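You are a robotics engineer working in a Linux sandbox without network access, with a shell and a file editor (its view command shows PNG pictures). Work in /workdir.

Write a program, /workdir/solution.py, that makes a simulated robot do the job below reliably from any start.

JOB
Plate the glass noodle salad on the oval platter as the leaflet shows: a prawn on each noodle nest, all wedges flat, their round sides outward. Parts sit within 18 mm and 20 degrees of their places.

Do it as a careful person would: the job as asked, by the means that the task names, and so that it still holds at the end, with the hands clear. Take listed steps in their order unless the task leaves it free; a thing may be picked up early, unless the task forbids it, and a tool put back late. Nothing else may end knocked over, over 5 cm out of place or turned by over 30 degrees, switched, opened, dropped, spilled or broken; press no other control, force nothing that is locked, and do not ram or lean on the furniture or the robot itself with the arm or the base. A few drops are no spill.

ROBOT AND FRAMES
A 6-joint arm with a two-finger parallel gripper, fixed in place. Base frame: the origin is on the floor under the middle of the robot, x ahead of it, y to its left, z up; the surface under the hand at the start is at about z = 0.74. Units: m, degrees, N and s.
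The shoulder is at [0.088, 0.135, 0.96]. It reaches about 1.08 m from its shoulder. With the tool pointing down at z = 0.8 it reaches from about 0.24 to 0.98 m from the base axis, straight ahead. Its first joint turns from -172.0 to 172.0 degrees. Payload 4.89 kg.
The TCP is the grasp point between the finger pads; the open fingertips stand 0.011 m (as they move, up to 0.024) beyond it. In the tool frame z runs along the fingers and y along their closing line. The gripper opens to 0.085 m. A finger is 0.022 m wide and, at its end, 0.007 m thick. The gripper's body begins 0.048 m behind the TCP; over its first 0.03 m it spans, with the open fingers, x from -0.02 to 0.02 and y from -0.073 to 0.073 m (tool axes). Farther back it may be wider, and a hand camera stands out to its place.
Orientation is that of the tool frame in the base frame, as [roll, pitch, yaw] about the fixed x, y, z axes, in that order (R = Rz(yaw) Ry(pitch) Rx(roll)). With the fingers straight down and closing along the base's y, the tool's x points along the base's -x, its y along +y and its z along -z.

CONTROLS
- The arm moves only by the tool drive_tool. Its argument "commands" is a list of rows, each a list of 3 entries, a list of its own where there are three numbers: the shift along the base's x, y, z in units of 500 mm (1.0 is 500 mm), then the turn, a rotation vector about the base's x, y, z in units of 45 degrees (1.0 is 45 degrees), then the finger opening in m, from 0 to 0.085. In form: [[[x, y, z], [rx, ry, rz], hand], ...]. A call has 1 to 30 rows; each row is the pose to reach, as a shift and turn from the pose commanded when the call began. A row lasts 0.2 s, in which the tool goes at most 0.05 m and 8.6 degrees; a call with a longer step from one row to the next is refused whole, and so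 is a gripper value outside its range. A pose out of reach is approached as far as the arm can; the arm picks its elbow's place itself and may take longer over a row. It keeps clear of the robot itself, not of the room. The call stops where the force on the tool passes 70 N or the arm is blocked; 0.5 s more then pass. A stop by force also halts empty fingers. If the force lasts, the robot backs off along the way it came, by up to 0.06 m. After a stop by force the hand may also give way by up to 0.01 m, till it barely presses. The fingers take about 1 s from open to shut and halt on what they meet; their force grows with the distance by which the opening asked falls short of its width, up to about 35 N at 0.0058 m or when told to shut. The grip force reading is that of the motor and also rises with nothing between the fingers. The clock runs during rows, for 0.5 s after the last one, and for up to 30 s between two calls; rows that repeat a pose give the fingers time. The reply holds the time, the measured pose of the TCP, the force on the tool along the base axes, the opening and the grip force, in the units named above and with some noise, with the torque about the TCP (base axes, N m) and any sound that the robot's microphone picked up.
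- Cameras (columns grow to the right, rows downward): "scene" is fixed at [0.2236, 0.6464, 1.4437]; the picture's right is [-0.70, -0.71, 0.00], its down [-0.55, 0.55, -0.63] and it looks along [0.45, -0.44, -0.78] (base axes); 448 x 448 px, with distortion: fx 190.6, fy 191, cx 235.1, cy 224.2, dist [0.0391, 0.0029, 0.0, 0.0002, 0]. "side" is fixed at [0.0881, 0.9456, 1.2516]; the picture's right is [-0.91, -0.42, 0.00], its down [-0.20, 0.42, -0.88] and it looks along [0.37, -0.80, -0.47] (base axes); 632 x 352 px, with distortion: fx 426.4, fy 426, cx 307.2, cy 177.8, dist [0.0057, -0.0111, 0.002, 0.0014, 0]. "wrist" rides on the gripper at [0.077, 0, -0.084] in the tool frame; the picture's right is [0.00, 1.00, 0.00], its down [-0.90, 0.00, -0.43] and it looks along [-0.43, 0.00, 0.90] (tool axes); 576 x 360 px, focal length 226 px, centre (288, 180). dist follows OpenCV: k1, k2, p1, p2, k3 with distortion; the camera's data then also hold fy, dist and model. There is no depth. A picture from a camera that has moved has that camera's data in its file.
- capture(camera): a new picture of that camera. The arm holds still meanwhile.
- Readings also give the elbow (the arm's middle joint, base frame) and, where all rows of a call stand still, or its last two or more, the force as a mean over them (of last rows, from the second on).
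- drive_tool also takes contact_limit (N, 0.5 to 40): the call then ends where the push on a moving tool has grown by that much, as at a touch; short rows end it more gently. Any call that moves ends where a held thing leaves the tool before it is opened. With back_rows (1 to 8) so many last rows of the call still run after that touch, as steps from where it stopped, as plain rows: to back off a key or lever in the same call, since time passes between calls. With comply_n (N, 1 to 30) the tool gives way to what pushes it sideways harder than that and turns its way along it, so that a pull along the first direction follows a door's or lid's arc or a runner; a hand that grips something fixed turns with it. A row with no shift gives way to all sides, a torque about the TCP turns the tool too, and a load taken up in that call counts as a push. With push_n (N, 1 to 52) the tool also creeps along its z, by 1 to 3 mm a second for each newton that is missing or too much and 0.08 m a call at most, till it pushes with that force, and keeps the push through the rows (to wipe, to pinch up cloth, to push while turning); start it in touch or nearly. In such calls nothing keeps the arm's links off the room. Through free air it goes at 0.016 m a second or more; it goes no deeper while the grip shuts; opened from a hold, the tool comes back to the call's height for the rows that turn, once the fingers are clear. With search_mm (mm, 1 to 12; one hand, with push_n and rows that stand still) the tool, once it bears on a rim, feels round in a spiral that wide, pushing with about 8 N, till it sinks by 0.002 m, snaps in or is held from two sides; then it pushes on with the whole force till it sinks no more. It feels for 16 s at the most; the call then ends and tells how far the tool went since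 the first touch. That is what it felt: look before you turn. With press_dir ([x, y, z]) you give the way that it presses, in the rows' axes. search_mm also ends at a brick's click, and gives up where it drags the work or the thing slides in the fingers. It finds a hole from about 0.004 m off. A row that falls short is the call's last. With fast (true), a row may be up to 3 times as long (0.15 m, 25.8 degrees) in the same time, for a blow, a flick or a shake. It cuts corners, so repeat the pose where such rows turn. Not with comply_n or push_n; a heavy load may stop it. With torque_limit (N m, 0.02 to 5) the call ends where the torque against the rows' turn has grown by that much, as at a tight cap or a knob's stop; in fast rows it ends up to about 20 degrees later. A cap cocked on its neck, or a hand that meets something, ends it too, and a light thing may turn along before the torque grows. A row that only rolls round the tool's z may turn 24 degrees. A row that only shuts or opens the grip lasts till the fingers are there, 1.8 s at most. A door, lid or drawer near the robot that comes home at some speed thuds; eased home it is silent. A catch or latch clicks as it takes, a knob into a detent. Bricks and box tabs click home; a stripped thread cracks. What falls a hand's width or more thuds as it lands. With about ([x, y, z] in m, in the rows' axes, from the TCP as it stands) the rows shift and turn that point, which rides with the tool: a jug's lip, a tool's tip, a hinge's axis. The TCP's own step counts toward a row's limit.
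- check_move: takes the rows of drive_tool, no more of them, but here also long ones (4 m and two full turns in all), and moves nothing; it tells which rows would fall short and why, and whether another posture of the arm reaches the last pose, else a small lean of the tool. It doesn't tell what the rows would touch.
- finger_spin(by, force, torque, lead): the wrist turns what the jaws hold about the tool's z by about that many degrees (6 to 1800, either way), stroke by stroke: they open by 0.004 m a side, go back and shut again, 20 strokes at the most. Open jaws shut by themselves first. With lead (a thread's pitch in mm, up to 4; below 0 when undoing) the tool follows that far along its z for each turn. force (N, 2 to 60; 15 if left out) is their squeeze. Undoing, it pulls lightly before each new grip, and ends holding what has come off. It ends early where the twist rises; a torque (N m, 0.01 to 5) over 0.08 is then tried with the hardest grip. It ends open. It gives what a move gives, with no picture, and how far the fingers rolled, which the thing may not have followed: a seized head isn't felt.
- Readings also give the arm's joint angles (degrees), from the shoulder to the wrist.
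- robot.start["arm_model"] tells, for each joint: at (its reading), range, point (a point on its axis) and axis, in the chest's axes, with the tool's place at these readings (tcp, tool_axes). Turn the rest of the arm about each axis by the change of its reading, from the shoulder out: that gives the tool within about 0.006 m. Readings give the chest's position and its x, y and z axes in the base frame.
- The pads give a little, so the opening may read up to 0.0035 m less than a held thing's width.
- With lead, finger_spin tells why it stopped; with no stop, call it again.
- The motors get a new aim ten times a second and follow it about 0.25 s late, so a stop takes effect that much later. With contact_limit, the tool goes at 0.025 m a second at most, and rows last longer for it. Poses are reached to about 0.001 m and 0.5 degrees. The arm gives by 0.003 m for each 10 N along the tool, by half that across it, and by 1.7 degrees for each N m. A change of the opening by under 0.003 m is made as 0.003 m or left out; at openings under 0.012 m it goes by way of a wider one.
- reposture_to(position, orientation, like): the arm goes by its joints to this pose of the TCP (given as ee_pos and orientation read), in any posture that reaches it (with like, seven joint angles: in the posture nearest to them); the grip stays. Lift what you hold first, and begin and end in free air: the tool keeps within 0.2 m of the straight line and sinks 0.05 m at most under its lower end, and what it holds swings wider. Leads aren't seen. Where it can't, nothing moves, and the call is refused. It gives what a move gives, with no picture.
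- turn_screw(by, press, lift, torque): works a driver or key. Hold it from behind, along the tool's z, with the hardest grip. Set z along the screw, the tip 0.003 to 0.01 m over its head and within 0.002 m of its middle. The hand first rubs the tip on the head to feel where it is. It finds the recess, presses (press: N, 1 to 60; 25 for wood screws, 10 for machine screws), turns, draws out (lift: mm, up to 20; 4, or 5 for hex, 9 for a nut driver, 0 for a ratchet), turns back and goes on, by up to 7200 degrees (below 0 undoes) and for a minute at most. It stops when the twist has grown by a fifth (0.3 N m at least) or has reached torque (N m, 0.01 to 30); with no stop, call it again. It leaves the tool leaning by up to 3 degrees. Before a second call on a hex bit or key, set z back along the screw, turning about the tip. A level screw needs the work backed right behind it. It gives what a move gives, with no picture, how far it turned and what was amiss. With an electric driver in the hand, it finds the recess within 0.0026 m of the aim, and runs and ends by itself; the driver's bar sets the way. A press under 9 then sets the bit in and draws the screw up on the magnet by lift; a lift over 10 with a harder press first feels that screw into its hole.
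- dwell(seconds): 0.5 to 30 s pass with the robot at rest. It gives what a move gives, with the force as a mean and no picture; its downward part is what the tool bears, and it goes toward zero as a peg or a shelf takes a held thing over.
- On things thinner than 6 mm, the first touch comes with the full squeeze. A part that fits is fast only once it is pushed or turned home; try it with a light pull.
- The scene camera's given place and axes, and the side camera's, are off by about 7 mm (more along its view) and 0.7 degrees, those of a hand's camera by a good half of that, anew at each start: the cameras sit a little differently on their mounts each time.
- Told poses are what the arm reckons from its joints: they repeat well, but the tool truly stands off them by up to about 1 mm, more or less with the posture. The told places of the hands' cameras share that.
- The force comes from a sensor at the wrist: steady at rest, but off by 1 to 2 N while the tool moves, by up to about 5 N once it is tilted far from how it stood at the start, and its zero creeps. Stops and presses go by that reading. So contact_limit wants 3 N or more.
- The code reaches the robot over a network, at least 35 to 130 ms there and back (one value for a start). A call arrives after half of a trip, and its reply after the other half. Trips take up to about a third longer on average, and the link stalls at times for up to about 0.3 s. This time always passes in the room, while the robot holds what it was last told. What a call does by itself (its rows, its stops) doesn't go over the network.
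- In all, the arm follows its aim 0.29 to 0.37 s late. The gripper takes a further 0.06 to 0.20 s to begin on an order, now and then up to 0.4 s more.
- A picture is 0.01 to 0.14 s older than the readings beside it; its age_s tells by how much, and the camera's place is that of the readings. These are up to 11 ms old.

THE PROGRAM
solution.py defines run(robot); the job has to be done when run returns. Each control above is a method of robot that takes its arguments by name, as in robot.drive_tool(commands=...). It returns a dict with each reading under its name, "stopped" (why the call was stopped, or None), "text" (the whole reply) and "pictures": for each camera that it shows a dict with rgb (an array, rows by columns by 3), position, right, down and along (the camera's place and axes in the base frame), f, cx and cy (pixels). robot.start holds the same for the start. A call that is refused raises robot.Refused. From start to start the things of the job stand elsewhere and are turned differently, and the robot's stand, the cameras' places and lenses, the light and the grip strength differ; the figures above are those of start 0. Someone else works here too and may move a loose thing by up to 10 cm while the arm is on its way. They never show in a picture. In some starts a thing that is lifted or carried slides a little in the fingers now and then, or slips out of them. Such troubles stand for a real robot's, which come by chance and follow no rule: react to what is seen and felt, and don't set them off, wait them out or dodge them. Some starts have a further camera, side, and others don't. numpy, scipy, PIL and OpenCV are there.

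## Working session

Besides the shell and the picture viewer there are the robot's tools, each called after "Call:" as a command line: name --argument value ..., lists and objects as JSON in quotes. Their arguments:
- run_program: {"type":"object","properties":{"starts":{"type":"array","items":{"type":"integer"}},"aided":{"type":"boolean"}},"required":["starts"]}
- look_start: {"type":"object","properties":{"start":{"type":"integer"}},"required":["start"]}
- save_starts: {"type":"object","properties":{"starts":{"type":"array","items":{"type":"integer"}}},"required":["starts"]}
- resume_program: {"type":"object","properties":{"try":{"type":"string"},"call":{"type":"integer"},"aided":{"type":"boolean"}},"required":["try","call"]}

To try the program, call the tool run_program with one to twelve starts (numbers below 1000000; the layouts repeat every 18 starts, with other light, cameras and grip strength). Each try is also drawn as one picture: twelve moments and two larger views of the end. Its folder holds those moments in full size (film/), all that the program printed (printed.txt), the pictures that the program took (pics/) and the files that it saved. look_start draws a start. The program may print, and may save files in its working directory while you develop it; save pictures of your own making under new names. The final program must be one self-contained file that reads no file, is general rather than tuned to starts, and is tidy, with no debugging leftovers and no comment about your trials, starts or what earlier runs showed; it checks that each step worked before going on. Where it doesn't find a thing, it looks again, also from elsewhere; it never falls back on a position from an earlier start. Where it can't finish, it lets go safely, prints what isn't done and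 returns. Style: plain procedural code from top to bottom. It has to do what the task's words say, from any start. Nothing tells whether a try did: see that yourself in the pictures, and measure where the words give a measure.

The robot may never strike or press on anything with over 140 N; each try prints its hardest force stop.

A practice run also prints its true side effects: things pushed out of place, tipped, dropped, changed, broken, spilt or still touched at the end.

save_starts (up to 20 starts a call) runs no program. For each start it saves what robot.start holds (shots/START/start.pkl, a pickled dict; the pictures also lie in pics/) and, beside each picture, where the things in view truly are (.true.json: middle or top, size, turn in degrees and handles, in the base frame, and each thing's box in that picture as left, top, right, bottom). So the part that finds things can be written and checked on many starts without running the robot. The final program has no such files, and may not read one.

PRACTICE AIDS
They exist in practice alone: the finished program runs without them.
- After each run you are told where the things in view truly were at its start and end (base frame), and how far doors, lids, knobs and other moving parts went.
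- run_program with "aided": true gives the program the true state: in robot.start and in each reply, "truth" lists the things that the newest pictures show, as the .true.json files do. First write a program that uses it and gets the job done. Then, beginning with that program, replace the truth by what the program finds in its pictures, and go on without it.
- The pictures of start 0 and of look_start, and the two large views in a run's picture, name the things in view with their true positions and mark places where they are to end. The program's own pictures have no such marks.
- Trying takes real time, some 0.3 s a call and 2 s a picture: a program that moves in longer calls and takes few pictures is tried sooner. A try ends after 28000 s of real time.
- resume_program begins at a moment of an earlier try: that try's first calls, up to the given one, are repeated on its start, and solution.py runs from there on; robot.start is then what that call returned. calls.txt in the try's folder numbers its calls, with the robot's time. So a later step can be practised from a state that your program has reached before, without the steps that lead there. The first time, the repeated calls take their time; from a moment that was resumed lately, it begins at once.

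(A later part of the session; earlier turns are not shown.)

```bash
cd /workdir && cat src/h_grasp.py
```

```text
# ---------------------------------------------------------------- planning a move

# For a part that lies flat: the heights over its underside between which the pads bear on it, and those for the tips.
HOLD_HEIGHTS = {"nest": ((0.010, 0.018), (0.005, 0.008, 0.0115)), "prawn": ((0.004, 0.010), (0.002, 0.004)),
                "bowl": ((0.012, 0.024), (0.007, 0.0115))}
HOLD_HEIGHTS.update(dict.fromkeys(WEDGES, ((0.0, 0.013), (0.0025, 0.005, 0.008, 0.0107))))
TIPPED = 56  # a standing part that is let go at this lean falls flat
FLIPPED = {"prawn": 110, "nest": 122, "bowl": 122}  # and one that is upside down falls on its other side
# Soft food is dented when the jaws are sent much more than a millimetre under its width, so they close by small steps.
GRIP_STEP = 0.0004
# By kind: the grip force that is enough, and how far under the part's width the jaws are sent at first and at most.
SQUEEZE = {"nest": (1.0, 0.0008, 0.006), "prawn": (0.8, 0.0, 0.006), "bowl": (10.0, 0.003, 0.006)}
SQUEEZE.update(dict.fromkeys(WEDGES, (0.8, 0.0004, 0.004)))


def resting(part):
    """A part's frame with z up as it lies, and its body in that frame."""
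    return make_pose(part.p, part.R @ part.stance.T), BODY[part.kind] @ part.stance.T


def closing_ways(part):
    """Directions in which the fingers may close on a part, in its resting frame, each with its cost."""
    if part.kind == "tomato" and is_upright(part):
        return [(0, 0.0), (180, 0.0)]
    if is_standing(part) or part.kind in WEDGES:
        return [(0, 0.0), (180, 0.0), (90, 5.0), (-90, 5.0)]
    return [(angle, 1.5 * abs(np.sin(np.radians(angle))) * (part.kind == "prawn")) for angle in range(0, 360, 15)]


def hold_heights(part, level):
    """The heights between which the pads bear on a part that is widest at a level, and those for the tips."""
    if is_upright(part):
        return HOLD_HEIGHTS[part.kind]
    tips = np.unique(np.maximum(level + np.array([0.0015, -0.001, -0.004, -0.007]), 0.0016))
    return (max(level - 0.004, 0.0), max(level + 0.004, 0.005)), tips


def grasps(world, part, roll):
    """Ways to hold a part, as tool poses in its resting frame, the best first; roll leans the pads on its sides."""
    frame, body = resting(part)
    bottom = body[:, 2].min()
    now = yaw_and_lean(world, tool_pose(world))[0]
    pitches = [0, 12, -12, 24, -24, 35, -35] + [46, -46, 51, -51, 60, -60, 71, -71] * (not is_upright(part))
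    options = []
    for angle, way_cost in closing_ways(part):
        spin = turn(UP, angle)
        spots = body @ spin
        sides = [spots[sign * spots[:, 1] > (sign * spots[:, 1]).max() - 0.0003].mean(0) for sign in (-1, 1)]
        width, middle = np.ptp(spots[:, 1]), np.mean(sides, axis=0)
        (low, high), tip_heights = hold_heights(part, middle[2] - bottom)
        bearings = np.array([[[side[0], side[1], bottom + z] for z in np.linspace(low, high, 27)] for side in sides])
        twist = abs(yaw_and_lean(world, make_pose(frame.p, frame.R @ spin @ DOWN))[0] - now)
        for pitch in pitches:
            R = turn([1, 0, 0], roll) @ turn([0, 1, 0], pitch) @ DOWN
            for height, offset in grid(tip_heights, np.arange(-0.012, 0.0121, 0.004)):
                tip = np.array([middle[0] + offset, middle[1], bottom + height + 0.011 * abs(R[2, 0])])
                on_pad = (bearings - tip) @ R
                overlap = ((np.abs(on_pad[..., 0]) < 0.0085) & (on_pad[..., 2] < 0)).mean(1).min() * (high - low)
                if overlap > 0.0019:
                    cost = way_cost + abs(pitch) / 8 + 150 * abs(offset) + 0.012 / overlap + 40 * height + twist / 200
                    options.append(make_pose(spin @ (tip - tip_of(width) * R[:, 2]), spin @ R, width=width, cost=cost))
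    return sorted(options, key=lambda grasp: grasp.cost)


def tool_at(frame, grasp):
    return make_pose(posed(frame, grasp.p), frame.R @ grasp.R)


def away_from(pose):
    """The way up along which the pads slide past what is between them."""
    return unit(UP - pose.R[2, 1] * pose.R[:, 1])


def access(world, pose, width, load, parts, gaps):
    """The widest of the gaps with which the fingers get to the pose and away again, or None."""
    if (headroom(world, pose, hand_points(width), parts) < 0.0004
            or headroom(world, aloft(world, pose, np.r_[hand_points(width), load]), load, parts) < 0.004):
        return None
    for gap in gaps:
        if all(headroom(world, shifted(pose, back * away_from(pose)), hand_points(gap), parts) > 0.0004
               for back in (0.0, 0.01, 0.04)):
            return gap
    return None


def release_at(world, part, grasp, goals):
    """The first of the goals at which a part held so can be let go, and the fingers' gap for that; or None."""
    load, others = local(grasp, resting(part)[1]), all_but(world, part)
    for goal in goals:
        gap = access(world, tool_at(goal, grasp), grasp.width, load, others, grasp.width + np.array([0.008, 0.005]))
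        if gap is not None:
            return goal, gap
    return None


def plan_move(world, part, goals, roll=0):
    """The best way to bring a part's resting frame to one of the goals, or None.

    At the goal the fingers have to stand side by side, so that neither is under the part, and not to lie too flat.
    """
    frame, body = resting(part)
    ups, costs = np.array([goal.R[2] for goal in goals]), np.array([goal.cost for goal in goals])
    best = None
    for grasp in grasps(world, part, roll) if goals else ():
        if best is not None and grasp.cost > best.cost:
            break
        pick = tool_at(frame, grasp)
        suited = (np.abs(ups @ grasp.R[:, 1]) < 0.245) & (ups @ grasp.R[:, 2] < -0.3)
        failures = sum(abs(pick.R[:, 1] @ old.R[:, 1]) > 0.9 for old in failures_at(world, part))
        if failures > 1 or not suited.any():
            continue
        gaps = grasp.width + np.array([0.013, 0.009, 0.006])
        entry_gap = access(world, pick, grasp.width, local(grasp, body), all_but(world, part), gaps)
        if entry_gap is None:
            continue
        snug = headroom(world, pick, hand_points(entry_gap), []) < 0.0018
        cost = grasp.cost + 200 * (gaps[0] - entry_gap) + snug + 3 * failures
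        suited &= cost + costs < (np.inf if best is None else best.cost)
        release = release_at(world, part, grasp, [goals[k] for k in np.flatnonzero(suited)])
        if release is not None and gets_to(world, pick) and gets_to(world, tool_at(release[0], grasp)):
            best = SimpleNamespace(part=part, grasp=grasp, pick=pick, entry_gap=entry_gap, snug=snug,
                                   goal=release[0], exit_gap=release[1], cost=cost + release[0].cost)
    return best


def plan_drag(world, part):
    """The pose of the shut fingers on top of a hemmed-in part and a shift after which it can be gripped, or None."""
    frame, body, others = resting(part)[0], posed(part, BODY[part.kind]), all_but(world, part)
    crown = body[body[:, 2] > body[:, 2].max() - 0.001].mean(0)
    holds = grasps(world, part, 0)[:40]

    def sunk(points):
        floors = [support(world, points), furniture(world, points, 0.012), parts_height(others, points, 0.0)]
        return np.sum(points[:, 2] < np.max(floors, axis=0) - 0.003)

    def is_free(pose, gap):
        return access(world, pose, gap, hand_points(gap), others, [gap]) is not None

    for spare, length, angle in grid([0.02, 0.01], [0.015, 0.03, 0.045], np.arange(0, 360, 15)):
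        shift = length * turn(UP, angle)[:, 0]
        if (all(sunk(body + share * shift) <= sunk(body) for share in (0.2, 0.4, 0.7, 1.0))
                and any(is_free(tool_at(shifted(frame, shift), hold), hold.width + spare) for hold in holds)):
            for yaw in heading(part.p) + np.array([0, 30, -30, 60, -60, 90]):
                pose = make_pose(crown + tip_of(0.0) * UP, turn(UP, yaw) @ DOWN)
                if all(is_free(shifted(pose, share * shift), 0.0) for share in (0.0, 0.5, 1.0)):
                    return pose, shift
    return None


def failures_at(world, part):
    """The tool poses from which a part lying about here has not come along."""
    return [pick for pick in world.failed if apart(pick.p, part.p) < 0.025]


def all_but(world, part):
    return [other for other in world.parts if other is not part and not rides_on(other, part)]


def has_room(world, body, parts):
    """Whether a body can be set there without landing on anything but its support."""
    return (body[:, 2].min() > parts_height(parts, body, 0.0005).max() - 0.002
            and not furniture(world, body, 0.012).any())


def usable(world, part, goals):
    """The goals that have room for a part, the best first."""
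    frame, body = resting(part)
    goals = [goal for goal in goals if has_room(world, posed(goal, body), all_but(world, part))]
    return sorted(goals, key=lambda goal: goal.cost + angle_between(goal.R, frame.R) / 360)


def place_of(world, step):
    """The pose that a step of the recipe asks for; that of a prawn is drawn toward the middle of its nest."""
    kind, x, y, yaw = step
    p = posed(world.platter, [x, y, SIZE[kind][2] / 2 + (kind == "prawn") * SIZE["nest"][2]])
    for part in world.parts:
        if kind == "prawn" and is_near(part, "nest", p, 0.015):
            p = at_height((part.p + p) / 2, max(p[2], part.p[2] + (SIZE["nest"][2] + SIZE["prawn"][2]) / 2))
    return make_pose(p, world.platter.R @ turn(UP, yaw))


def final_goals(world, part, step):
    """Poses for a part's resting frame at its place: any turn for a round part, and a little aside if need be."""
    if step is None or not is_upright(part):
        return []
    place = place_of(world, step)
    yaws = range(0, 360, 15) if part.kind in ROUND else [0]
    outward = unit(at_height(place.p - world.platter.p, 0.0))
    shifts = [(0.0, 0 * UP)] + [(500 * way, way * turn(UP, angle) @ outward)
                                for way in (0.003, 0.006) for angle in range(0, 360, 90)]
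    return usable(world, part, [make_pose(place.p + shift + 0.0005 * UP, place.R @ turn(UP, yaw), cost=cost)
                                for cost, shift in shifts for yaw in yaws])


def righting_turns(part):
    """Turns of a tumbled part's resting frame after which it falls flat, right side up, when it is let go."""
    if not is_standing(part):
        return [turn(axis, FLIPPED[part.kind]) for axis in COMPASS[::2]]
    return turn([1, 0, 0], [-TIPPED, TIPPED] if part.kind in WEDGES else [-TIPPED])


def free_spots(world, part, shunned):
    """Flat spots with room for a part and the hand, away from the shunned ones: roomy ones in easy reach first."""
    spots = posed(world.table, grid(np.arange(world.near + 0.07, 0.25, 0.015), np.arange(-0.5, 0.5, 0.015), [0.0]))
    spots = spots[oval_size(local(world.platter, spots)) > RIM]
    strain = np.abs(np.hypot(spots[:, 0], spots[:, 1]) - 0.62)
    order = np.argsort(np.linalg.norm(spots - part.p, axis=1) + 3 * strain)
    others, free = all_but(world, part), []
    for room, berth, most_strain in ((0.05, 0.08, 0.18), (0.04, 0.05, 0.23), (0.03, 0.03, 0.28)):
        around = np.r_[ring(room / 2, 0.0, 12), ring(room, 0.0, 16)]
        for spot in spots[order[strain[order] < most_strain]]:
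            if len(free) < 4 and all(apart(spot, other) > 0.07 for other in free + shunned):
                levels = support(world, spot + around)
                if (np.ptp(levels) < 1e-4 and not parts_height(others, spot + around, 0.015).any()
                        and not furniture(world, spot + around, berth).any()):
                    free.append(at_height(spot, levels[0]))
    return free


def staging_goals(world, part, righting=False):
    """Poses on free spots from which a part can be gripped anew: righted, or as it lies but on a spot not yet tried."""
    free = free_spots(world, part, [] if righting else world.staged)
    goals = []
    for lean in righting_turns(part) if righting else [np.eye(3)]:
        for rise in (0.001, 0.003, 0.006) if righting else (0.0005,):
            lift = (rise - (resting(part)[1] @ lean[2]).min()) * UP
            goals += [make_pose(spot + lift, R, cost=0.3 * rank + 200 * rise)
                      for rank, spot in enumerate(free) for R in turn(UP, np.arange(0, 360, 30)) @ lean]
    return usable(world, part, goals)
```

```bash
cd /workdir && cat src/i_main.py
```

```text
# ---------------------------------------------------------------- moving a part

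def grip_forces(world):
    """Up to three readings of the grip force; single ones may be far off."""
    yield world.state["grip_force"]
    for _ in range(2):
        world.state = world.robot.dwell(seconds=0.5)
        yield world.state["grip_force"]


def grip(world, part, width):
    """Close on a part by small steps until it is held just firmly enough; tells whether it is held.

    A lighter touch will do when it is felt twice, or on a wedge that is squeezed by a millimetre already.
    The first touch may be that of one finger alone, so it does not count on a part that lies aslant or has got away.
    """
    enough, first, most = SQUEEZE[part.kind]
    wary = tilt_of(resting(part)[0].R) > 5 or bool(failures_at(world, part))
    force = 0.0
    for squeeze in np.arange(first, most, GRIP_STEP):
        if world.gap < width - squeeze + 0.0032:
            set_fingers(world, width - squeeze + 0.0036)
        set_fingers(world, width - squeeze)
        touch_will_do = force >= 0.55 * enough or part.kind in WEDGES and squeeze > 0.001
        force = np.median(list(grip_forces(world)))
        trace("grip", round(world.gap, 4), world.state["finger_gap"], [force])
        if touch_will_do and force >= 0.55 * enough or not wary and force >= enough:
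            return True
    return force >= 0.35


def load_of(plan):
    """Points on the held part, in the tool frame."""
    return local(plan.grasp, resting(plan.part)[1])


def lifted(world, plan, pose):
    """The tool's pose raised until it and the held part are at travelling height."""
    return aloft(world, pose, np.r_[hand_points(world.gap), load_of(plan)])


def still_held(world, plan):
    """Whether the part is still between the fingers, by the grip force or, as that may be faint, by sight."""
    if any(force > 0.35 for force in grip_forces(world)):
        trace_held(world, plan, None)
        return True
    kind, views = plan.part.kind, [look(world)]
    frame = carried_along(make_pose(0 * UP, np.eye(3)), plan.grasp, tool_pose(world))
    R, spread = frame.R @ plan.part.stance, [0.0015, 0.0015, 0.001] + 3 * [0 if kind in ROUND else 2]
    seen = refine(views, outline_of(kind, R), make_pose(frame.p, R), spread)
    trace_held(world, plan, shape_fit(views, kind, seen))
    return shape_fit(views, kind, seen) > 1


def persist(motion):
    """Make a motion, and take it up again after a stop that was not a touch; tells whether it got to its end."""
    return any(motion() for _ in range(3))


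def withdraw(world, gap):
    """Open the fingers and draw them up to travelling height."""
    if world.gap < gap:
        set_fingers(world, gap)
    here = tool_pose(world)
    clear = shifted(here, 0.025 * away_from(here))
    top = aloft(world, clear, hand_points(gap))
    if not drive(world, through(world, [here, clear, top], 0.012)):
        move(world, top, 0.012)


def reach_down(world, pose, gap):
    """Bring the fingers, opened to a gap, to just above a pose; tells whether they got there."""
    set_fingers(world, gap)
    entry = shifted(pose, 0.025 * away_from(pose))
    return travel(world, aloft(world, entry, hand_points(gap))) and feel_to(world, entry) < 0.004


def pick_up(world, plan):
    """Grip a part and lift it to travelling height; tells whether it came along.

    Where the fingertips have little room under them, they feel for the surface and stay just clear of it.
    """
    part = plan.part
    if reach_down(world, plan.pick, plan.entry_gap):
        feel_to(world, shifted(plan.pick, -0.0025 * plan.snug * UP))
        if plan.snug or world.state["stopped"]:
            move(world, shifted(tool_pose(world), 0.0013 * UP))
    rise = tool_pose(world).p[2] - plan.pick.p[2]
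    trace("down", world.state["stopped"], (tool_pose(world).p - plan.pick.p) * 1e3, world.state["force"])
    if np.linalg.norm(tool_pose(world).p - plan.pick.p) > 0.005 or not grip(world, part, plan.grasp.width):
        withdraw(world, plan.entry_gap)
        return False
    plan.grasp.p = plan.grasp.p + rise * resting(part)[0].R[2]
    world.held = plan
    top = lifted(world, plan, tool_pose(world))
    if persist(lambda: move(world, top, 0.012)) and still_held(world, plan):
        world.parts = all_but(world, part)
        return True
    give_up_hold(world)
    return False


def carry(world, plan, step):
    """Take the held part over its goal, and on to a new one if the platter has moved; tells whether it got there."""
    pace = (0.015, 4.0) if plan.part.kind == "bowl" else (0.03, 7.0)
    for _ in range(3):
        over = lifted(world, plan, tool_at(plan.goal, plan.grasp))
        if not (persist(lambda: travel(world, over, load_of(plan), *pace)) and still_held(world, plan)):
            return False
        if not (on_platter(world, plan.goal.p) and follow_platter(world, [snap(world)])):
            return True
        release = (release_at(world, plan.part, plan.grasp, final_goals(world, plan.part, step))
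                   or release_at(world, plan.part, plan.grasp, staging_goals(world, plan.part)))
        if release is None:
            return False
        plan.goal, plan.exit_gap = release
    return False


def put_down(world, pose, gap):
    """Lower the held part until the tool is at the pose or meets something, and let go."""
    persist(lambda: feel_to(world, pose) < 0.002 or "force" in (world.state["stopped"] or ""))
    trace("placed", (tool_pose(world).p - pose.p) * 1e3, world.state["stopped"], world.state["force"], world.state["grip_force"])
    withdraw(world, gap)
    world.held = None


def give_up_hold(world):
    """Set down right here whatever may still be between the fingers."""
    if world.held is not None:
        here = tool_pose(world)
        points = posed(here, np.r_[hand_points(world.gap), load_of(world.held)])
        floor = np.maximum(support(world, points), parts_height(world.parts, points, 0.002))
        put_down(world, shifted(here, (0.001 - (points[:, 2] - floor).min()) * UP), world.gap + 0.005)


def weight_on_tool(world):
    world.state = world.robot.dwell(seconds=0.5)
    return world.state["force"][2]


def drag(world, part):
    """Set the shut fingers lightly on a part and draw it to where there is more room; tells whether there is any."""
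    stroke = plan_drag(world, part)
    trace("drag", *(stroke and [stroke[0].p, stroke[1]] or ["none"]))
    if stroke is None:
        return False
    pose, shift = stroke
    if reach_down(world, pose, 0.0) and feel_to(world, shifted(pose, 0.008 * UP)) < 0.002:
        unloaded = weight_on_tool(world)
        for _ in range(26):
            move(world, shifted(tool_pose(world), -0.0005 * UP))
            trace("press", (tool_pose(world).p - pose.p)[2] * 1e3, weight_on_tool(world) - unloaded)
            if weight_on_tool(world) > unloaded + 1.5:
                move(world, shifted(tool_pose(world), shift), 0.003)
                trace("dragged", (tool_pose(world).p - pose.p) * 1e3, world.state["force"], unloaded)
                break
    withdraw(world, 0.0)
    inspect(world, part.p + shift / 2)
    hunt(world, part.kind, [part.p], 0.09)
    return True


def can_shift(world, part):
    return bool(choose_plan(world, part, None) or plan_drag(world, part))


def choose_plan(world, part, step):
    """A move straight to the step's place, or one that rights a tumbled part; else one to a free spot."""
    goals = final_goals(world, part, step) if is_upright(part) else staging_goals(world, part, righting=True)
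    plan = plan_move(world, part, goals)
    for roll in (0, 7, -7, 14, -14):
        plan = plan or plan_move(world, part, staging_goals(world, part), roll)
    return plan


def deliver(world, plan, step):
    """Carry the held part to its goal and set it down; tells whether it is then seen there."""
    if not carry(world, plan, step):
        give_up_hold(world)
        return False
    part, goal = plan.part, plan.goal
    put_down(world, tool_at(goal, plan.grasp), plan.exit_gap)
    world.staged = [] if on_platter(world, goal.p) else world.staged[-5:] + [goal.p]
    world.parts.append(make_part(part.kind, make_pose(goal.p, goal.R @ part.stance), 0.0))
    return look_for(world, part.kind, goal.p, 0.03) is not None


def look_back(world, part):
    """Look along the way by which a part was carried until it turns up."""
    end = at_height(tool_pose(world).p, part.p[2])
    hunt(world, part.kind, np.linspace(end, part.p, int(apart(part.p, end) / 0.1) + 2), 0.09)


def transfer(world, part, step):
    """Look at a part from near by, and move it toward the place of the step or, with no step, aside."""
    plan = choose_plan(world, part, step)
    seen = look_for(world, part.kind, part.p, 0.015, plan and plan.pick.R)
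    if seen is None:
        print(f"The {part.kind} is not where it seemed to be.")
        hunt(world, part.kind, [part.p], 0.2)
        world.parts = [other for other in world.parts if not is_near(other, part.kind, part.p, 0.015)]
        hunt(world, part.kind, [part.p], 0.09)
        return
    part = seen
    if step and (is_done(world, step) or not is_spare(world, part, step)):
        return
    plan = choose_plan(world, part, step)
    trace_plan(part, plan)
    if plan is None:
        world.failed.clear()
        if not drag(world, part):
            world.stuck.append(part)
    elif not pick_up(world, plan):
        print(f"The {part.kind} did not come up.")
        world.failed.append(plan.pick)
        inspect(world, part.p)
        hunt(world, part.kind, [part.p], 0.09)
    elif not deliver(world, plan, step):
        print(f"The {part.kind} did not get to its place.")
        world.failed.append(plan.pick)
        look_back(world, part)


# ---------------------------------------------------------------- the job

# How far a part may be off its place, in units of 8 mm and 10 degrees: when just set, later on, and at the most.
STRICT, FAIR, LENIENT = 1.0, 1.35, 1.6
MOST_TRIES = 12


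def fits(world, part, step, slack):
    """Whether a part lies as a step of the recipe asks."""
    place = place_of(world, step)
    turned = 0 if part.kind in ROUND else abs(wrap(heading(part.R[:, 0]) - heading(place.R[:, 0])))
    return (part.kind == step[0] and apart(part.p, place.p) < 0.008 * slack and abs(part.p[2] - place.p[2]) < 0.007
            and turned < 10 * slack and is_upright(part) and tilt_of(part.R) < 11 * slack)


def is_done(world, step):
    """Whether a step is seen to be done; less is asked of it once a few tries have ended nearly right."""
    slack = world.slack if world.nearly[step] < 3 else LENIENT
    return any(part.sure > 0 and fits(world, part, step, slack) for part in world.parts)


def is_due(world, step):
    """Whether a step is still to be tried; a prawn waits for its nest."""
    ready = step[0] != "prawn" or is_done(world, ("nest", *step[1:3], 0))
    return ready and world.tries[step] < MOST_TRIES and not is_done(world, step)


def is_spare(world, part, step):
    """Whether a part has no place of its own on the platter, unless that of the step."""
    return not any(fits(world, part, other, LENIENT) for other in RECIPE if other != step)


def was_stuck(world, part):
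    return any(apart(part.p, old.p) < 0.01 for old in world.stuck)


def spare_parts(world, step):
    """The parts that are free for a step, the nearest first and those that could not be gripped last."""
    spare = [part for part in world.parts if part.kind == step[0] and is_spare(world, part, step)]
    place = place_of(world, step)
    return sorted(spare, key=lambda part: apart(part.p, place.p) + was_stuck(world, part))


def search(world, step):
    """Look for a missing part: on the platter, over the whole table, at doubtful sightings, and from lower down."""
    kind = step[0]
    print(f"Looking for another {kind}.")
    hunt(world, kind, [place_of(world, step).p], 0.09, turn(UP, 90) @ tool_pose(world).R)
    if spare_parts(world, step):
        return
    hints = [part.p for part in take_stock(world, sweep(world)) if part.kind == kind]
    hunt(world, kind, hints[:4], 0.065)
    hunt(world, kind, posed(world.platter, grid([-0.1, 0.0, 0.1], [-0.04, 0.04], [0.015])), 0.09)
    spots = posed(world.table, grid(np.arange(world.near + 0.08, 0.45, 0.14), np.arange(-0.5, 0.6, 0.2), [0.015]))
    for spot in spots[np.hypot(spots[:, 0], spots[:, 1]) < 1.05]:
        hunt(world, kind, [spot], 0.15, turn(UP, heading(spot)) @ DOWN)


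def is_blocked(world, part, step):
    """Whether the step's place lacks room for the part or for the fingers round it."""
    goals = final_goals(world, part, step)
    return is_upright(part) and not any(release_at(world, part, grasp, goals) for grasp in grasps(world, part, 0)[:40])


def neighbours(world, point, part):
    """The other parts round a point that nothing lies on: the near ones first, and strays before plated ones."""
    near = [other for other in world.parts
            if other is not part and apart(other.p, point) < 0.065 and not is_covered(other, world.parts)]
    return sorted(near, key=lambda other: apart(other.p, point) - 0.04 * is_spare(world, other, None))


def next_to_move(world, part, step):
    """The part itself or what has to go first: one that blocks its place, hems it in or lies on it."""
    if is_blocked(world, part, step):
        part = next(iter(neighbours(world, place_of(world, step).p, part)), part)
    if was_stuck(world, part) and not can_shift(world, part):
        part = next((other for other in neighbours(world, part.p, part) if can_shift(world, other)), part)
    return next((other for other in world.parts if is_covered(part, [other])), part)


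def attempt(world, step):
    """One try at a step of the recipe."""
    world.tries[step] += 1
    trace("step", step, world.tries[step], world.state["time"])
    if any(is_blocked(world, part, step) for part in spare_parts(world, step)[:1]):
        inspect(world, place_of(world, step).p)
    if not spare_parts(world, step):
        search(world, step)
    spare = spare_parts(world, step)
    if not spare:
        world.tries[step] += MOST_TRIES // 2
    elif not is_done(world, step):
        part = next_to_move(world, spare[0], step)
        transfer(world, part, step if part is spare[0] else None)
    settle_doubts(world)
    world.nearly[step] += any(fits(world, part, step, LENIENT) for part in world.parts)


def look_over(world):
    """Make sure of every step by new pictures; each prawn gets a look of its own."""
    doubt_plated(world)
    for step in RECIPE:
        if step[0] == "prawn" or not is_done(world, step):
            inspect(world, place_of(world, step).p, 0.075, turn(UP, heading(world.platter.p)) @ DOWN)


def plate(world):
    """Work through the recipe and look the platter over, again while something is amiss."""
    for _ in range(5):
        for step in RECIPE:
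            while is_due(world, step):
                attempt(world, step)
        world.slack = FAIR
        look_over(world)
        if not any(is_due(world, step) for step in RECIPE):
            return


def run(robot):
    world = SimpleNamespace(
        robot=robot, state=robot.start, gap=OPEN, held=None,
        shoulder=np.array(robot.start["chest position"]) + [0.06, 0, 0], leaflet=None, cloth=None, boards=[],
        parts=[], slack=STRICT, failed=[], stuck=[], staged=[],
        tries=dict.fromkeys(RECIPE, 0), nearly=dict.fromkeys(RECIPE, 0))
    trace_start(world)
    try:
        if survey(world):
            trace_world(world)
            plate(world)
            middle = world.platter.p
            travel(world, camera_over(middle * [0.8, 0.8, 1], world.table.p[2] + HIGH, heading(middle)))
            trace_end(world)
        else:
            print("The platter was not found.")
    except robot.Refused as refusal:
        print(f"The robot refused a call: {refusal}")
        give_up_hold(world)
    for step in RECIPE:
        if not is_done(world, step):
            print(f"Not done: the {step[0]} at x = {step[1]} m, y = {step[2]} m on the platter.")
```

```bash
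cd /workdir && cat exp/tumble.py; echo ------; cat exp/drops.py; echo -----; cat t61.py; echo ----; cat src/z_trace.py; cat rl.py; ls runs | tail -30
```

```text
# ---- dev only: tumble some parts on purpose, then plate nests and prawns
def tumble(world, part, turns):
    global righting_turns
    inspect(world, part.p); hunt(world, part.kind, [part.p], .2); part = min(known(world, part.kind, part.p, 9), key=lambda q: apart(q.p, part.p))
    keep = righting_turns; righting_turns = lambda part: turns
    plan = plan_move(world, part, staging_goals(world, part, True)); righting_turns = keep
    trace_plan(part, plan)
    if plan and pick_up(world, plan):
        deliver(world, plan, None); trace('TUMBLED', str([(t['name'], t['tilt']) for t in world.state['truth'] if t['tilt'] > 30]))
        return (known(world, part.kind, plan.goal.p, .05) + [None])[0]
_plate = plate
def plate(world):
    global RECIPE
    flat = lambda k: sorted([p for p in world.parts if p.kind == k and tilt_of(p.R) < 3], key=lambda p: abs(np.hypot(*p.p[:2]) - .6))
    a, b = flat('nest')[:2]
    tumble(world, a, [turn(ax, 91) for ax in COMPASS[::2]])
    b = tumble(world, b, [turn(ax, 88) for ax in COMPASS[::2]])
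    tumble(world, flat('prawn')[0], [turn(ax, 104) for ax in COMPASS[::2]])
    RECIPE = RECIPE[:6]
    _plate(world)
------

# ---- dev only: let go of a part on the way now and then, to try the recovery
_rows=rows_to; RNG=None
def rows_to(world,poses):
    global RNG
    import sys
    RNG=RNG or np.random.default_rng(int(abs(world.mount[0])*1e7)) if hasattr(world,'mount') else None
    rows=_rows(world,poses)
    if sys._getframe(1).f_code.co_name=='drive' and world.held is not None and len(rows)>4 and apart(poses[0].p,poses[-1].p)>.1 and not hasattr(world.held,'dropped') and RNG.random()<DROP_RATE:
        k=int(RNG.integers(1,len(rows))); world.held.dropped=True; trace('DROP',world.held.part.kind,poses[k].p,local(world.platter,poses[k].p))
        for r in rows[max(k-2,0):k+1]: r[2]+=.008
        rows.append(rows[-1][:2]+[float(world.gap)])
    return rows
DROP_RATE = .15
-----
from rl import *
w,L=load_run('runs/033_start236')
f,rb=pickle.load(open('data/cup.pkl','rb')); T=make_pose(f.p-.012*f.R[:,2],f.R@turn([1,0,0],180)); print(T.p)
w.parts=[]
for i,(pt,pics,_,w.platter) in enumerate(L):
    if i<33 or i>75: continue
    V=dv(w,pics); radius=.02+.8*(.065 if i==32 else .09 if i<47 else .15)
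    t=time.time(); found=find_parts(w,V,pt,radius); w.parts=[q for q in found if q.sure>1]
    r=find_tumbled(w,V,pt,radius,found,'bowl')
    vis=all(in_sight(w,v,T.p) for v in V)
    print(i,round(apart(pt,T.p),3),round(radius,3),vis and round(shape_fit(V,'bowl',T),2),[(q.kind,np.round((q.p-T.p)*1e3).tolist(),round(np.degrees(np.arccos(q.R[:,2]@T.R[:,2]))),round(float(q.sure),2)) for q in r],round(time.time()-t,1),flush=True)
----


import pickle, time
LOG = SimpleNamespace(looks=[], held=[], t0=time.time())
def fmt(a):
    if isinstance(a, (np.ndarray, list)) and len(a) and not isinstance(a[0], str): return str(np.round(np.asarray(a, float), 4).tolist())
    return str(round(float(a), 4)) if isinstance(a, (float, np.floating)) else str(a)
LOG.lines=[]
_print=print
def print(*a):
    LOG.lines.append(' '.join(map(str,a)))
    if not str(a[0]).startswith('.') or 'time' in str(a[0]): _print(*a)
def trace(*a): print('.', *map(fmt, a))
def show(q):
    t = ''
    T = [t for t in LOG.world.state.get('truth') or [] if q.kind in t['name'] and apart(np.array(t['centre']), q.p) < .02]
    if T: t = f" err{np.round((q.p - T[0]['centre']) * 1e3).astype(int).tolist()},{wrap(heading(q.R[:, 0]) - T[0]['yaw']) * (q.kind not in ROUND):.0f},t{T[0]['tilt']}"
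    return f"{q.kind}{np.round(q.p * 1e3).astype(int).tolist()} y{heading(q.R[:, 0]):.0f} t{tilt_of(q.R):.0f}{'F' if q.R[2, 2] < -.5 else ''} s{q.sure:.2f}{t}"
def trace_parts(name, parts): print('.', name, ' | '.join(map(show, parts)))
def trace_look(world, point, views, found):
    LOG.looks.append((point, [v.picture for v in views], world.state.get('truth'), world.platter))
    trace_parts(f'look{len(LOG.looks) - 1}', sorted(found, key=lambda q: apart(q.p, point))[:7])
def trace_plan(part, plan):
    if plan is None: return print('. no plan')
    print(f". plan {part.kind} cost {plan.cost:.1f} width {plan.grasp.width:.4f} entry {plan.entry_gap:.4f} snug {plan.snug} lean {tilt_of(plan.pick.R):.0f} rel {fmt(plan.grasp.p)} goal {fmt(plan.goal.p)} {'' if on_platter(LOG.world, plan.goal.p) else 'STAGE'}")
def trace_held(world, plan, score):
    tool = tool_pose(world); frame = carried_along(make_pose(0 * UP, np.eye(3)), plan.grasp, tool)
    T = [t for t in world.state.get('truth') or [] if plan.part.kind in t['name'] and np.linalg.norm(np.array(t['centre']) - frame.p) < .03]
    true = T and f"true {fmt(np.round((T[0]['centre'] - frame.p) @ tool.R * 1e3, 1))} y{wrap(T[0]['yaw'] - heading(frame.R[:, 0])):.0f} t{T[0]['tilt']}"
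    print(f". held {plan.part.kind} {score and round(score, 2)} f{world.state['grip_force']} {true}")
def trace_check(reply, poses):
    if 'would fall short' in reply['text']: print('. check', len(poses), fmt(poses[-1].p), round(tilt_of(poses[-1].R)), reply['text'][17:150])
def trace_way(world, way, load):
    if len(load): print('. way', [np.round(local(world.platter, q.p) * 1e3).astype(int).tolist() for q in way])
def trace_start(world): LOG.world = world
def trace_world(world):
    LOG.survey = dict({k: v for k, v in vars(world).items() if k not in ('robot', 'views')}, pictures=[v.picture for v in world.views])
    LOG.survey = pickle.loads(pickle.dumps(LOG.survey))
    print('. table', fmt([heading(world.table.R[:, 0]), world.near, world.far, world.right, world.left]), 'boards', [fmt(b.half * 2) for b in world.boards], 'leaflet', world.leaflet and fmt(world.leaflet.p))
def trace_end(world):
    for step in RECIPE:
        pl = place_of(world, step)
        for q in world.parts:
            if q.kind == step[0] and apart(q.p, pl.p) < .025: print('. end', step, np.round(local(world.platter, q.p)[:2] * 1e3, 1), round(wrap(heading(q.R[:, 0]) - heading(pl.R[:, 0]))) * (q.kind not in ROUND), round(tilt_of(q.R)), round(q.sure, 2), world.tries[step])
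    print('. time', world.state['time'], 'real', round(time.time() - LOG.t0))
_run = run
def run(robot):
    try: _run(robot)
    finally: open('trace.txt','w').write('\n'.join(LOG.lines)+'\n'); pickle.dump(dict(survey=getattr(LOG, 'survey', None), looks=LOG.looks, held=LOG.held), open('log.pkl', 'wb'))
from off import *
import glob
def load_run(n):
    d=glob.glob(f'runs/{n:03d}_*')[0] if isinstance(n,int) else n
    L=pickle.load(open(d+'/log.pkl','rb')); w=SimpleNamespace(**L['survey']); return w,L['looks']
def dv(w,pics): return [develop(make_view(p,w.mount),w.white) for p in pics]
def refind(w,look,radius=.072):
    point,pics,T,w.platter=look; V=dv(w,pics); steps=np.arange(-radius-.03,radius+.03,.002)
    return V,find_parts(w,V,point,radius)
027_start221
027_start223
028_start14
029_start128
029_start159
029_start221
029_start34
030_start221
031_start225
031_start226
031_start227
031_start228
031_start229
031_start230
031_start231
031_start232
031_start233
032_start228
033_start234
033_start235
033_start236
033_start237
033_start238
033_start239
033_start240
033_start241
033_start242
033_start243
033_start244
033_start245
```

```bash
cd /workdir && grep -n -i -E "bowl|short|did not|Looking" runs/033_start236/trace.txt | cut -c1-330 | tail -40; grep -h "\. short" runs/033_*/trace.txt | cut -c1-90 | sed 's/\[.*//' | sort | uniq -c
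```

```text
1:. short stopped in row 15: the force on the tool changed by as much as was asked; the commanded pose now lies on the row's line, as far along as the tool got [0.5167, 0.0849, 0.7701] [-0.5, -0.3, 0.4] 0.0 33.7 37.9 [-0.0006, 0.0002, -0.02] [-6.3, 21.5, 0.0, 129.9, 151.6, 89.8, -15.9] []
5:. stock nest[456, -196, 763] y0 t0 s1.92 | prawn[525, -271, 757] y115 t0 s1.63 | prawn[575, -174, 757] y122 t0 s1.59 | tomato[452, 332, 756] y-106 t0 s1.59 | lime[482, -344, 757] y112 t0 s1.56 | lime[616, -359, 757] y90 t0 s1.56 | onion[441, 391, 756] y29 t0 s1.55 | onion[390, 462, 757] y35 t0 s1.54 | tomato[538, 359, 756] y43
9:. check 3 [0.3266, -0.1403, 0.7719] 8  row 3 (row 3: the arm would meet the robot's body; short by 0.015 m and 0.0 degrees; no clear posture reaches the last pose from her
10:. check 3 [0.3265, -0.1393, 0.7749] 8  row 3 (row 3: the arm would meet the robot's body; short by 0.014 m and 0.0 degrees; no clear posture reaches the last pose from her
11:. check 4 [0.3261, -0.1412, 0.7718] 8  row 4 (row 4: the arm would meet the robot's body; short by 0.015 m and 0.0 degrees; no clear posture reaches the last pose from her
12:. check 3 [0.3262, -0.1402, 0.7748] 8  row 3 (row 3: the arm would meet the robot's body; short by 0.014 m and 0.0 degrees; no clear posture reaches the last pose from her
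13:. check 4 [0.3257, -0.1411, 0.7748] 8  row 4 (row 4: the arm would meet the robot's body; short by 0.014 m and 0.0 degrees; no clear posture reaches the last pose from her
14:. check 4 [0.325, -0.1418, 0.7747] 8  row 4 (row 4: the arm would meet the robot's body; short by 0.015 m and 0.0 degrees; no clear posture reaches the last pose from her
15:. check 3 [0.3308, -0.1399, 0.7725] 8  row 3 (row 3: the arm would meet the robot's body; short by 0.004 m and 0.0 degrees; no clear posture reaches the last pose from her
16:. check 3 [0.326, -0.1392, 0.7784] 8  row 3 (row 3: the arm would meet the robot's body; short by 0.011 m and 0.0 degrees; no clear posture reaches the last pose from her
17:. check 3 [0.3308, -0.1379, 0.7724] 8  row 3 (row 3: the arm would meet the robot's body; short by 0.007 m and 0.0 degrees; no clear posture reaches the last pose from her
18:. check 3 [0.326, -0.1382, 0.7783] 8  row 3 (row 3: the arm would meet the robot's body; short by 0.014 m and 0.0 degrees; no clear posture reaches the last pose from her
155:. check 4 [0.3216, 0.0597, 0.7662] 0  row 4 (row 4: the arm would meet the robot's body; short by 0.017 m and 0.0 degrees; no clear posture reaches the last pose from her
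156:. check 4 [0.3216, 0.0597, 0.7687] 0  row 4 (row 4: the arm would meet the robot's body; short by 0.014 m and 0.0 degrees; no clear posture reaches the last pose from her
157:. check 10 [0.3216, 0.0597, 0.7662] 0  row 10 (row 10: the arm would meet the robot's body; short by 0.022 m and 0.0 degrees; no clear posture reaches the last pose from h
159:. check 3 [0.3205, 0.0598, 0.7687] 0  row 3 (row 3: the arm would meet the robot's body; short by 0.022 m and 0.0 degrees; no clear posture reaches the last pose from her
239:. step ('bowl', -0.115, 0.0, 0) 1 820.9
240:. look32 bowl[395, -333, 762] y0 t0 s1.77
241:. plan bowl cost 1.3 width 0.0500 entry 0.0630 snug False lean 0 rel [-0.0, 0.0, 0.016] goal [0.5081, 0.1998, 0.7585] 
244:. held bowl None f19.8 []
246:. short stopped in row 24: the held thing left the tool; the commanded pose is now the measured one [0.4409, 0.2384, 0.8341] [-0.5, -0.2, 0.1] 0.048 1.2 857.2 [-0.0002, -0.0003, -0.0004] [14.7, 10.7, 0.0, 129.6, 140.2, 90.1, -90.3] []
248:. held bowl 0.34 f0.0 []
250:The bowl did not get to its place.
261:. step ('bowl', -0.115, 0.0, 0) 2 897.4
262:Looking for another bowl.
280:. look49 tomato[467, 4, 752] y94 t0 s1.40 | tomato[459, 56, 752] y94 t0 s1.62 | lime[439, 80, 753] y157 t0 s0.75 | lime[503, -33, 752] y-176 t0 s1.30 | bowl[462, 105, 758] y0 t0 s0.79
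309:. step ('bowl', -0.115, 0.0, 0) 9 1192.7
310:Looking for another bowl.
386:Not done: the bowl at x = -0.115 m, y = 0.0 m on the platter.
      3 . short stopped in row 11: the force on the tool changed by as much as was asked; the comm
      8 . short stopped in row 15: the force on the tool changed by as much as was asked; the comm
      4 . short stopped in row 16: the force on the tool changed by as much as was asked; the comm
      3 . short stopped in row 17: the force on the tool changed by as much as was asked; the comm
      1 . short stopped in row 24: the held thing left the tool; the commanded pose is now the mea
```

```bash
cd /workdir && cat src/d_room.py; wc -l runs/033_start236/calls.txt; head -3 runs/033_start236/calls.txt
```

```text
# ---------------------------------------------------------------- the platter and the room

def best_match(evidence, wanted, unwanted, places, yaws):
    """The place and yaw at which there is most evidence at the wanted points and least at the unwanted ones."""
    best = make_pose(places[0], np.eye(3), score=-np.inf)
    for R in turn(UP, yaws):
        plus, minus = (evidence(places[:, None] + points @ R.T).mean(1) for points in (wanted, unwanted))
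        which = np.argmax(plus - minus)
        if plus[which] - minus[which] > best.score:
            best = make_pose(places[which], R, score=float(plus[which] - minus[which]))
    return best


def spot_platter(views, middle, span, step):
    """The platter's rough pose, by its green leaf in a rim that is not green; None if no view shows it."""
    greens = []
    for view in views:
        colour = log_colour(view.picture["rgb"])
        greens.append(within(colour[..., 1], -9, -0.16, 0.1) * within(colour[..., 2], 0.3, 9, 0.15))

    def green(points):
        return np.max([sample(mask, project(view, points)) for view, mask in zip(views, greens)], axis=0)

    steps = np.arange(-span, span, step)
    found = best_match(green, np.r_[oval(0.92, 32), oval(0.6, 12)], oval(1.12, 32),
                       middle + at_height(grid(steps, steps), 0.0), np.arange(0, 180, step * 600))
    return found if found.score > 0.3 else None


def leaf_edge(view, platter, reach):
    """Where a view shows the leaf's edge: points of the platter, and the pixels and normals found for them."""
    edge = oval(1.0)
    pixels = project(view, posed(platter, edge))
    step = unit(np.roll(pixels, -1, 0) - np.roll(pixels, 1, 0))
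    normals = step[:, ::-1] * [-1, 1]
    offsets = np.arange(-reach - 2, reach + 2.1, 0.5)
    strips = sample(view.picture["rgb"].astype(np.float32), pixels[:, None] + offsets[:, None] * normals[:, None])
    rise = strips[:, 4:, 2] - strips[:, :-4, 2]
    rows, peak = np.arange(len(edge)), np.clip(rise.argmax(1), 2, rise.shape[1] - 3)
    around = np.maximum(rise[rows[:, None], peak[:, None] + np.arange(-2, 3)] - rise[rows, peak][:, None] / 2, 0)
    shift = offsets[peak + 2] + 0.5 * around @ np.arange(-2, 3) / (around.sum(1) + 1e-6)
    inner, outer = strips[:, 0], strips[:, -1]
    good = ((rise[rows, peak] > 0.3 * outer[:, 2]) & (outer[:, 2] > 1.5 * inner[:, 2]) & (strips.min((1, 2)) > 2)
            & (inner[:, 1] > 1.15 * inner[:, 0]) & (inner[:, 1] > 1.3 * inner[:, 2]))
    return edge[good], (pixels + shift[:, None] * normals)[good], normals[good]


def fit_leaf(pictures, platter, mount, fit_mount):
    """Fit the platter's pose, and with fit_mount also the hand camera's mount, to the leaf's edge.

    Gives the pose, the mount and the number of edge points that agree with them.
    """
    def unpack(x):
        pose = make_pose(platter.p + [x[0], x[1], 0.0], turn(UP, x[2]) @ platter.R)
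        return pose, mount + x[3:] if fit_mount else mount

    def misfit(x, edges):
        pose, offset = unpack(x)
        gaps = [((project(make_view(picture, offset), posed(pose, edge)) - pixels) * normals).sum(1)
                for picture, (edge, pixels, normals) in zip(pictures, edges)]
        return np.concatenate(gaps + [x[:3] * [1, 1, 0.01]] + 10 * [offset / np.repeat([0.03, 0.05], 3)])

    x = np.zeros(9 if fit_mount else 3)
    for reach in (12, 6, 3):
        pose, offset = unpack(x)
        edges = [leaf_edge(make_view(picture, offset), pose, reach) for picture in pictures]
        fit = least_squares(misfit, x, args=(edges,), loss="cauchy", f_scale=reach / 6, x_scale="jac")
        x = fit.x
    return *unpack(x), int((np.abs(fit.fun[:-63]) < 1.5).sum())


def rim_white(views, platter):
    """The colour of the platter's white rim, by which the other colours are judged."""
    points = posed(platter, oval(1.09) + 0.005 * UP)
    rgb = np.concatenate([sample(view.picture["rgb"], project(view, points)) for view in views])
    rgb = rgb[rgb.min(1) > 60]
    unclipped = rgb[rgb.max(1) < 250]
    return np.median(log_colour(unclipped if len(unclipped) > 30 else rgb), axis=0)


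def woodiness(colour):
    hue, strength = hue_of(colour)
    return within(hue, 45, 80, 8) * within(strength, 0.26, 0.7, 0.08) * within(colour[..., 0], -1.4, 9, 0.2)


def map_table(world):
    """The table's frame (x away from the robot, from the platter) and its near, far, right and left ends."""
    steps = np.arange(-0.9, 0.9, 0.004)
    middle = at_height(world.platter.p, world.platter.p[2] - LEAF_HEIGHT)
    points = sheet(make_pose(middle, np.eye(3)), steps, steps)
    colour, distance = mosaic(world.views, points, colour_at)
    wood = morph((woodiness(colour) > 0.5) & (distance < 0.85), cv2.MORPH_OPEN, 7) > 0
    labels, _ = ndimage.label(ndimage.binary_dilation(wood, iterations=10))
    wood &= labels == np.argmax(np.bincount(labels[wood]))
    border = (wood & ~ndimage.binary_erosion(wood) & ndimage.binary_erosion(distance < 0.85, iterations=3))

    def straightness(yaw):
        spots = (points[border] - middle) @ turn(UP, yaw)
        return sum((np.histogram(spots[:, axis], np.arange(-1.3, 1.3, 0.006))[0] ** 2).sum() for axis in (0, 1))

    world.table = make_pose(middle, turn(UP, max(heading(middle) + np.arange(-45, 45, 0.5), key=straightness)))
    spots = local(world.table, points[wood])
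    world.near, world.far = np.percentile(spots[:, 0], [0.2, 99.8])
    world.right, world.left = np.percentile(spots[:, 1], [0.1, 99.9])


def map_leaflet(world):
    """The pose of the leaflet's foot (x to its back), found as a long pale edge on the wood behind the platter."""
    def wood(points):
        return mosaic(world.views, points, lambda view, pixels: woodiness(colour_at(view, pixels)))[0][..., 0]

    xs, ys = np.arange(-0.1, 0.7, 0.004), np.arange(-0.7, 0.7, 0.004)
    points = sheet(world.table, xs, ys)
    raster = np.where(oval_size(local(world.platter, points)) < RIM + 0.05, 1, wood(points)).astype(np.float32)

    def paper(spots):
        return 1 - sample(raster, (local(world.table, spots)[..., 1::-1] - [ys[0], xs[0]]) / 0.004)

    half, height = LEAFLET[0] / 2, LEAFLET[1]
    inside = at_height(grid([0.005, 0.015, 0.04], np.linspace(-half + 0.01, half - 0.01, 15)), 0.0)
    outside = at_height(np.r_[grid([-0.005, -0.015], np.linspace(-half, half, 15)),
                              grid([0.0, 0.01, 0.02], [-half - 0.025, -half - 0.01, half + 0.01, half + 0.025])], 0.0)
    places = posed(world.table, at_height(grid(np.arange(0.1, 0.45, 0.005), np.arange(-0.3, 0.3, 0.008)), 0.0))
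    foot = best_match(paper, inside, outside, places, heading(world.table.R[:, 0]) + np.arange(-30, 31, 2.0))
    slope = height * turn([0, 1, 0], LEAFLET_LEAN) @ UP
    corners = np.array([[0, half, 0] + slope / 2, [0, half, 0], [0, -half, 0], [0, -half, 0] + slope / 2])
    model = np.concatenate([curve(np.linspace(a, b, 20)) for a, b in zip(corners, corners[1:])])
    views = [view for view in world.views if sample(view.free, project(view, posed(foot, inside))).mean() > 0.5]
    spread = [0.005, 0.005, 0, 0, 0, 1.5]
    world.leaflet = refine(views or world.views, model, foot, spread) if foot.score > 0.4 else None


def board_side(world, pose, half):
    """Where a board of about these half sizes ends along the pose's x, and how clearly grey gives way to wood there.

    Only views from over the board or behind it count, as the others show its flank as well.
    """
    reaches = half[0] + np.arange(-0.07, 0.015, 0.001)
    views = [view for view in world.views if local(pose, view.at)[0] < half[0] - 0.02] or world.views
    colour, _ = mosaic(views, sheet(pose, reaches, np.linspace(-0.9, 0.9, 30) * half[1]), colour_at)
    warmth = np.clip(colour[..., 1:].sum(-1), 0.05, 0.35).mean(1)
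    rise = ndimage.gaussian_filter1d(warmth, 1.5, order=1, mode="nearest")
    return reaches[rise.argmax()], rise.max()


def fit_board(world, points):
    """A board's pose and half sizes, from points that lie on it or on grey things beside it."""
    middle, size, yaw = cv2.minAreaRect(np.float32(points[:, :2] * 1000))
    middle, half = at_height(np.array(middle) / 1000, points[0, 2]), np.array(size) / 2000
    options = []
    for angle in yaw + np.arange(-10, 10.1, 0.5):
        sides = [board_side(world, make_pose(middle, turn(UP, angle + 90 * k)), np.roll(half, k)) for k in range(4)]
        (front, left, back, right), clearness = np.transpose(sides)
        R = turn(UP, angle)
        options.append(make_pose(middle + R @ [front - back, left - right, 0] / 2, R, score=clearness.sum(),
                                 half=np.array([front + back, left + right]) / 2))
    return max(options, key=lambda board: board.score)


def map_boards_and_cloth(world):
    """The boards are large grey patches on the table, the cloth is a patch of blue checks."""
    xs, ys = np.arange(world.near, world.far, 0.002), np.arange(world.right + 0.02, world.left, 0.002)
    points = sheet(world.table, xs, ys) + BOARD_HEIGHT * UP
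    colour, distance = mosaic(world.views, points, colour_at)
    off_platter = oval_size(local(world.platter, points)) > RIM + 0.05
    blue = morph((colour[..., 2] < -0.22) & off_platter, cv2.MORPH_OPEN, 3)
    cloth = morph(morph(blue, cv2.MORPH_CLOSE, 25), cv2.MORPH_OPEN, 11)
    world.cloth = make_pose(points[0, 0], world.table.R, mask=morph(cloth, cv2.MORPH_DILATE, 9))
    grey = (colour[..., 1:].sum(-1) < 0.2) & (colour[..., 0] > -1.4) & (distance < 0.85) & off_platter
    grey &= (world.cloth.mask == 0) & (leaflet_height(world, points, 0.03) == 0)
    labels, count = ndimage.label(morph(ndimage.binary_fill_holes(grey), cv2.MORPH_OPEN, 17))
    world.boards = []
    for label in range(1, count + 1):
        patch = points[labels == label]
        if len(patch) * 0.002 ** 2 > 0.025 and local(world.table, patch.mean(0))[0] < 0.2:
            world.boards.append(fit_board(world, patch))


def leaflet_height(world, points, margin):
    """How high the leaflet and its stand rise over the table under the points."""
    if world.leaflet is None:
        return np.zeros(points.shape[:-1])
    spots = local(world.leaflet, points)
    lean = np.radians(LEAFLET_LEAN)
    depth = LEAFLET[1] * np.sin(lean)
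    under = (np.abs(spots[..., 1]) < LEAFLET[0] / 2 + margin) & (spots[..., 0] < 2 * depth + margin)
    return under * np.clip((spots[..., 0] + margin) / np.tan(lean), 0, LEAFLET[1] * np.cos(lean) + margin)


def support(world, points, margin=0.0):
    """The height of the table, a board or the platter under the points."""
    height = np.zeros(points.shape[:-1])
    for board in world.boards:
        height[(np.abs(local(board, points)[..., :2]) < board.half + margin).all(-1)] = BOARD_HEIGHT
    size = oval_size(local(world.platter, points))
    dish = np.interp(size, [1.03, RIM - 0.05], [LEAF_HEIGHT, RIM_HEIGHT])
    return world.table.p[2] + np.where(size < RIM + 0.01 + margin / LEAF[1], dish, height)


def furniture(world, points, margin):
    """The height of what is to be given a wide berth: the leaflet, the cloth and whatever lies past the table."""
    spots = local(world.table, points)
    outside = (spots[..., 0] > world.far) | (spots[..., 1] < world.right + margin) | (spots[..., 1] > world.left)
    height = np.maximum(leaflet_height(world, points, margin), 2.0 * outside)
    if world.cloth is not None:
        cells = local(world.cloth, points)[..., 1::-1] / 0.002
        height = np.maximum(height, 0.04 * (sample(world.cloth.mask, cells) > 0.5))
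    return np.where(height > 0, world.table.p[2] + height, 0.0)


def in_sight(world, view, point, radius=0.024):
    """Whether a view shows all of a thing at that point."""
    rays = np.linspace(point + 0.02 * UP, view.at, 25)
    return (sample(view.free, project(view, point + ring(radius, 0.0, 8))).min() > 0.99
            and (leaflet_height(world, rays, 0.01) < rays[:, 2] - world.table.p[2]).all())


1306 runs/033_start236/calls.txt
1 2.7 s drive_tool
2 4.0 s drive_tool
3 4.1 s capture
```

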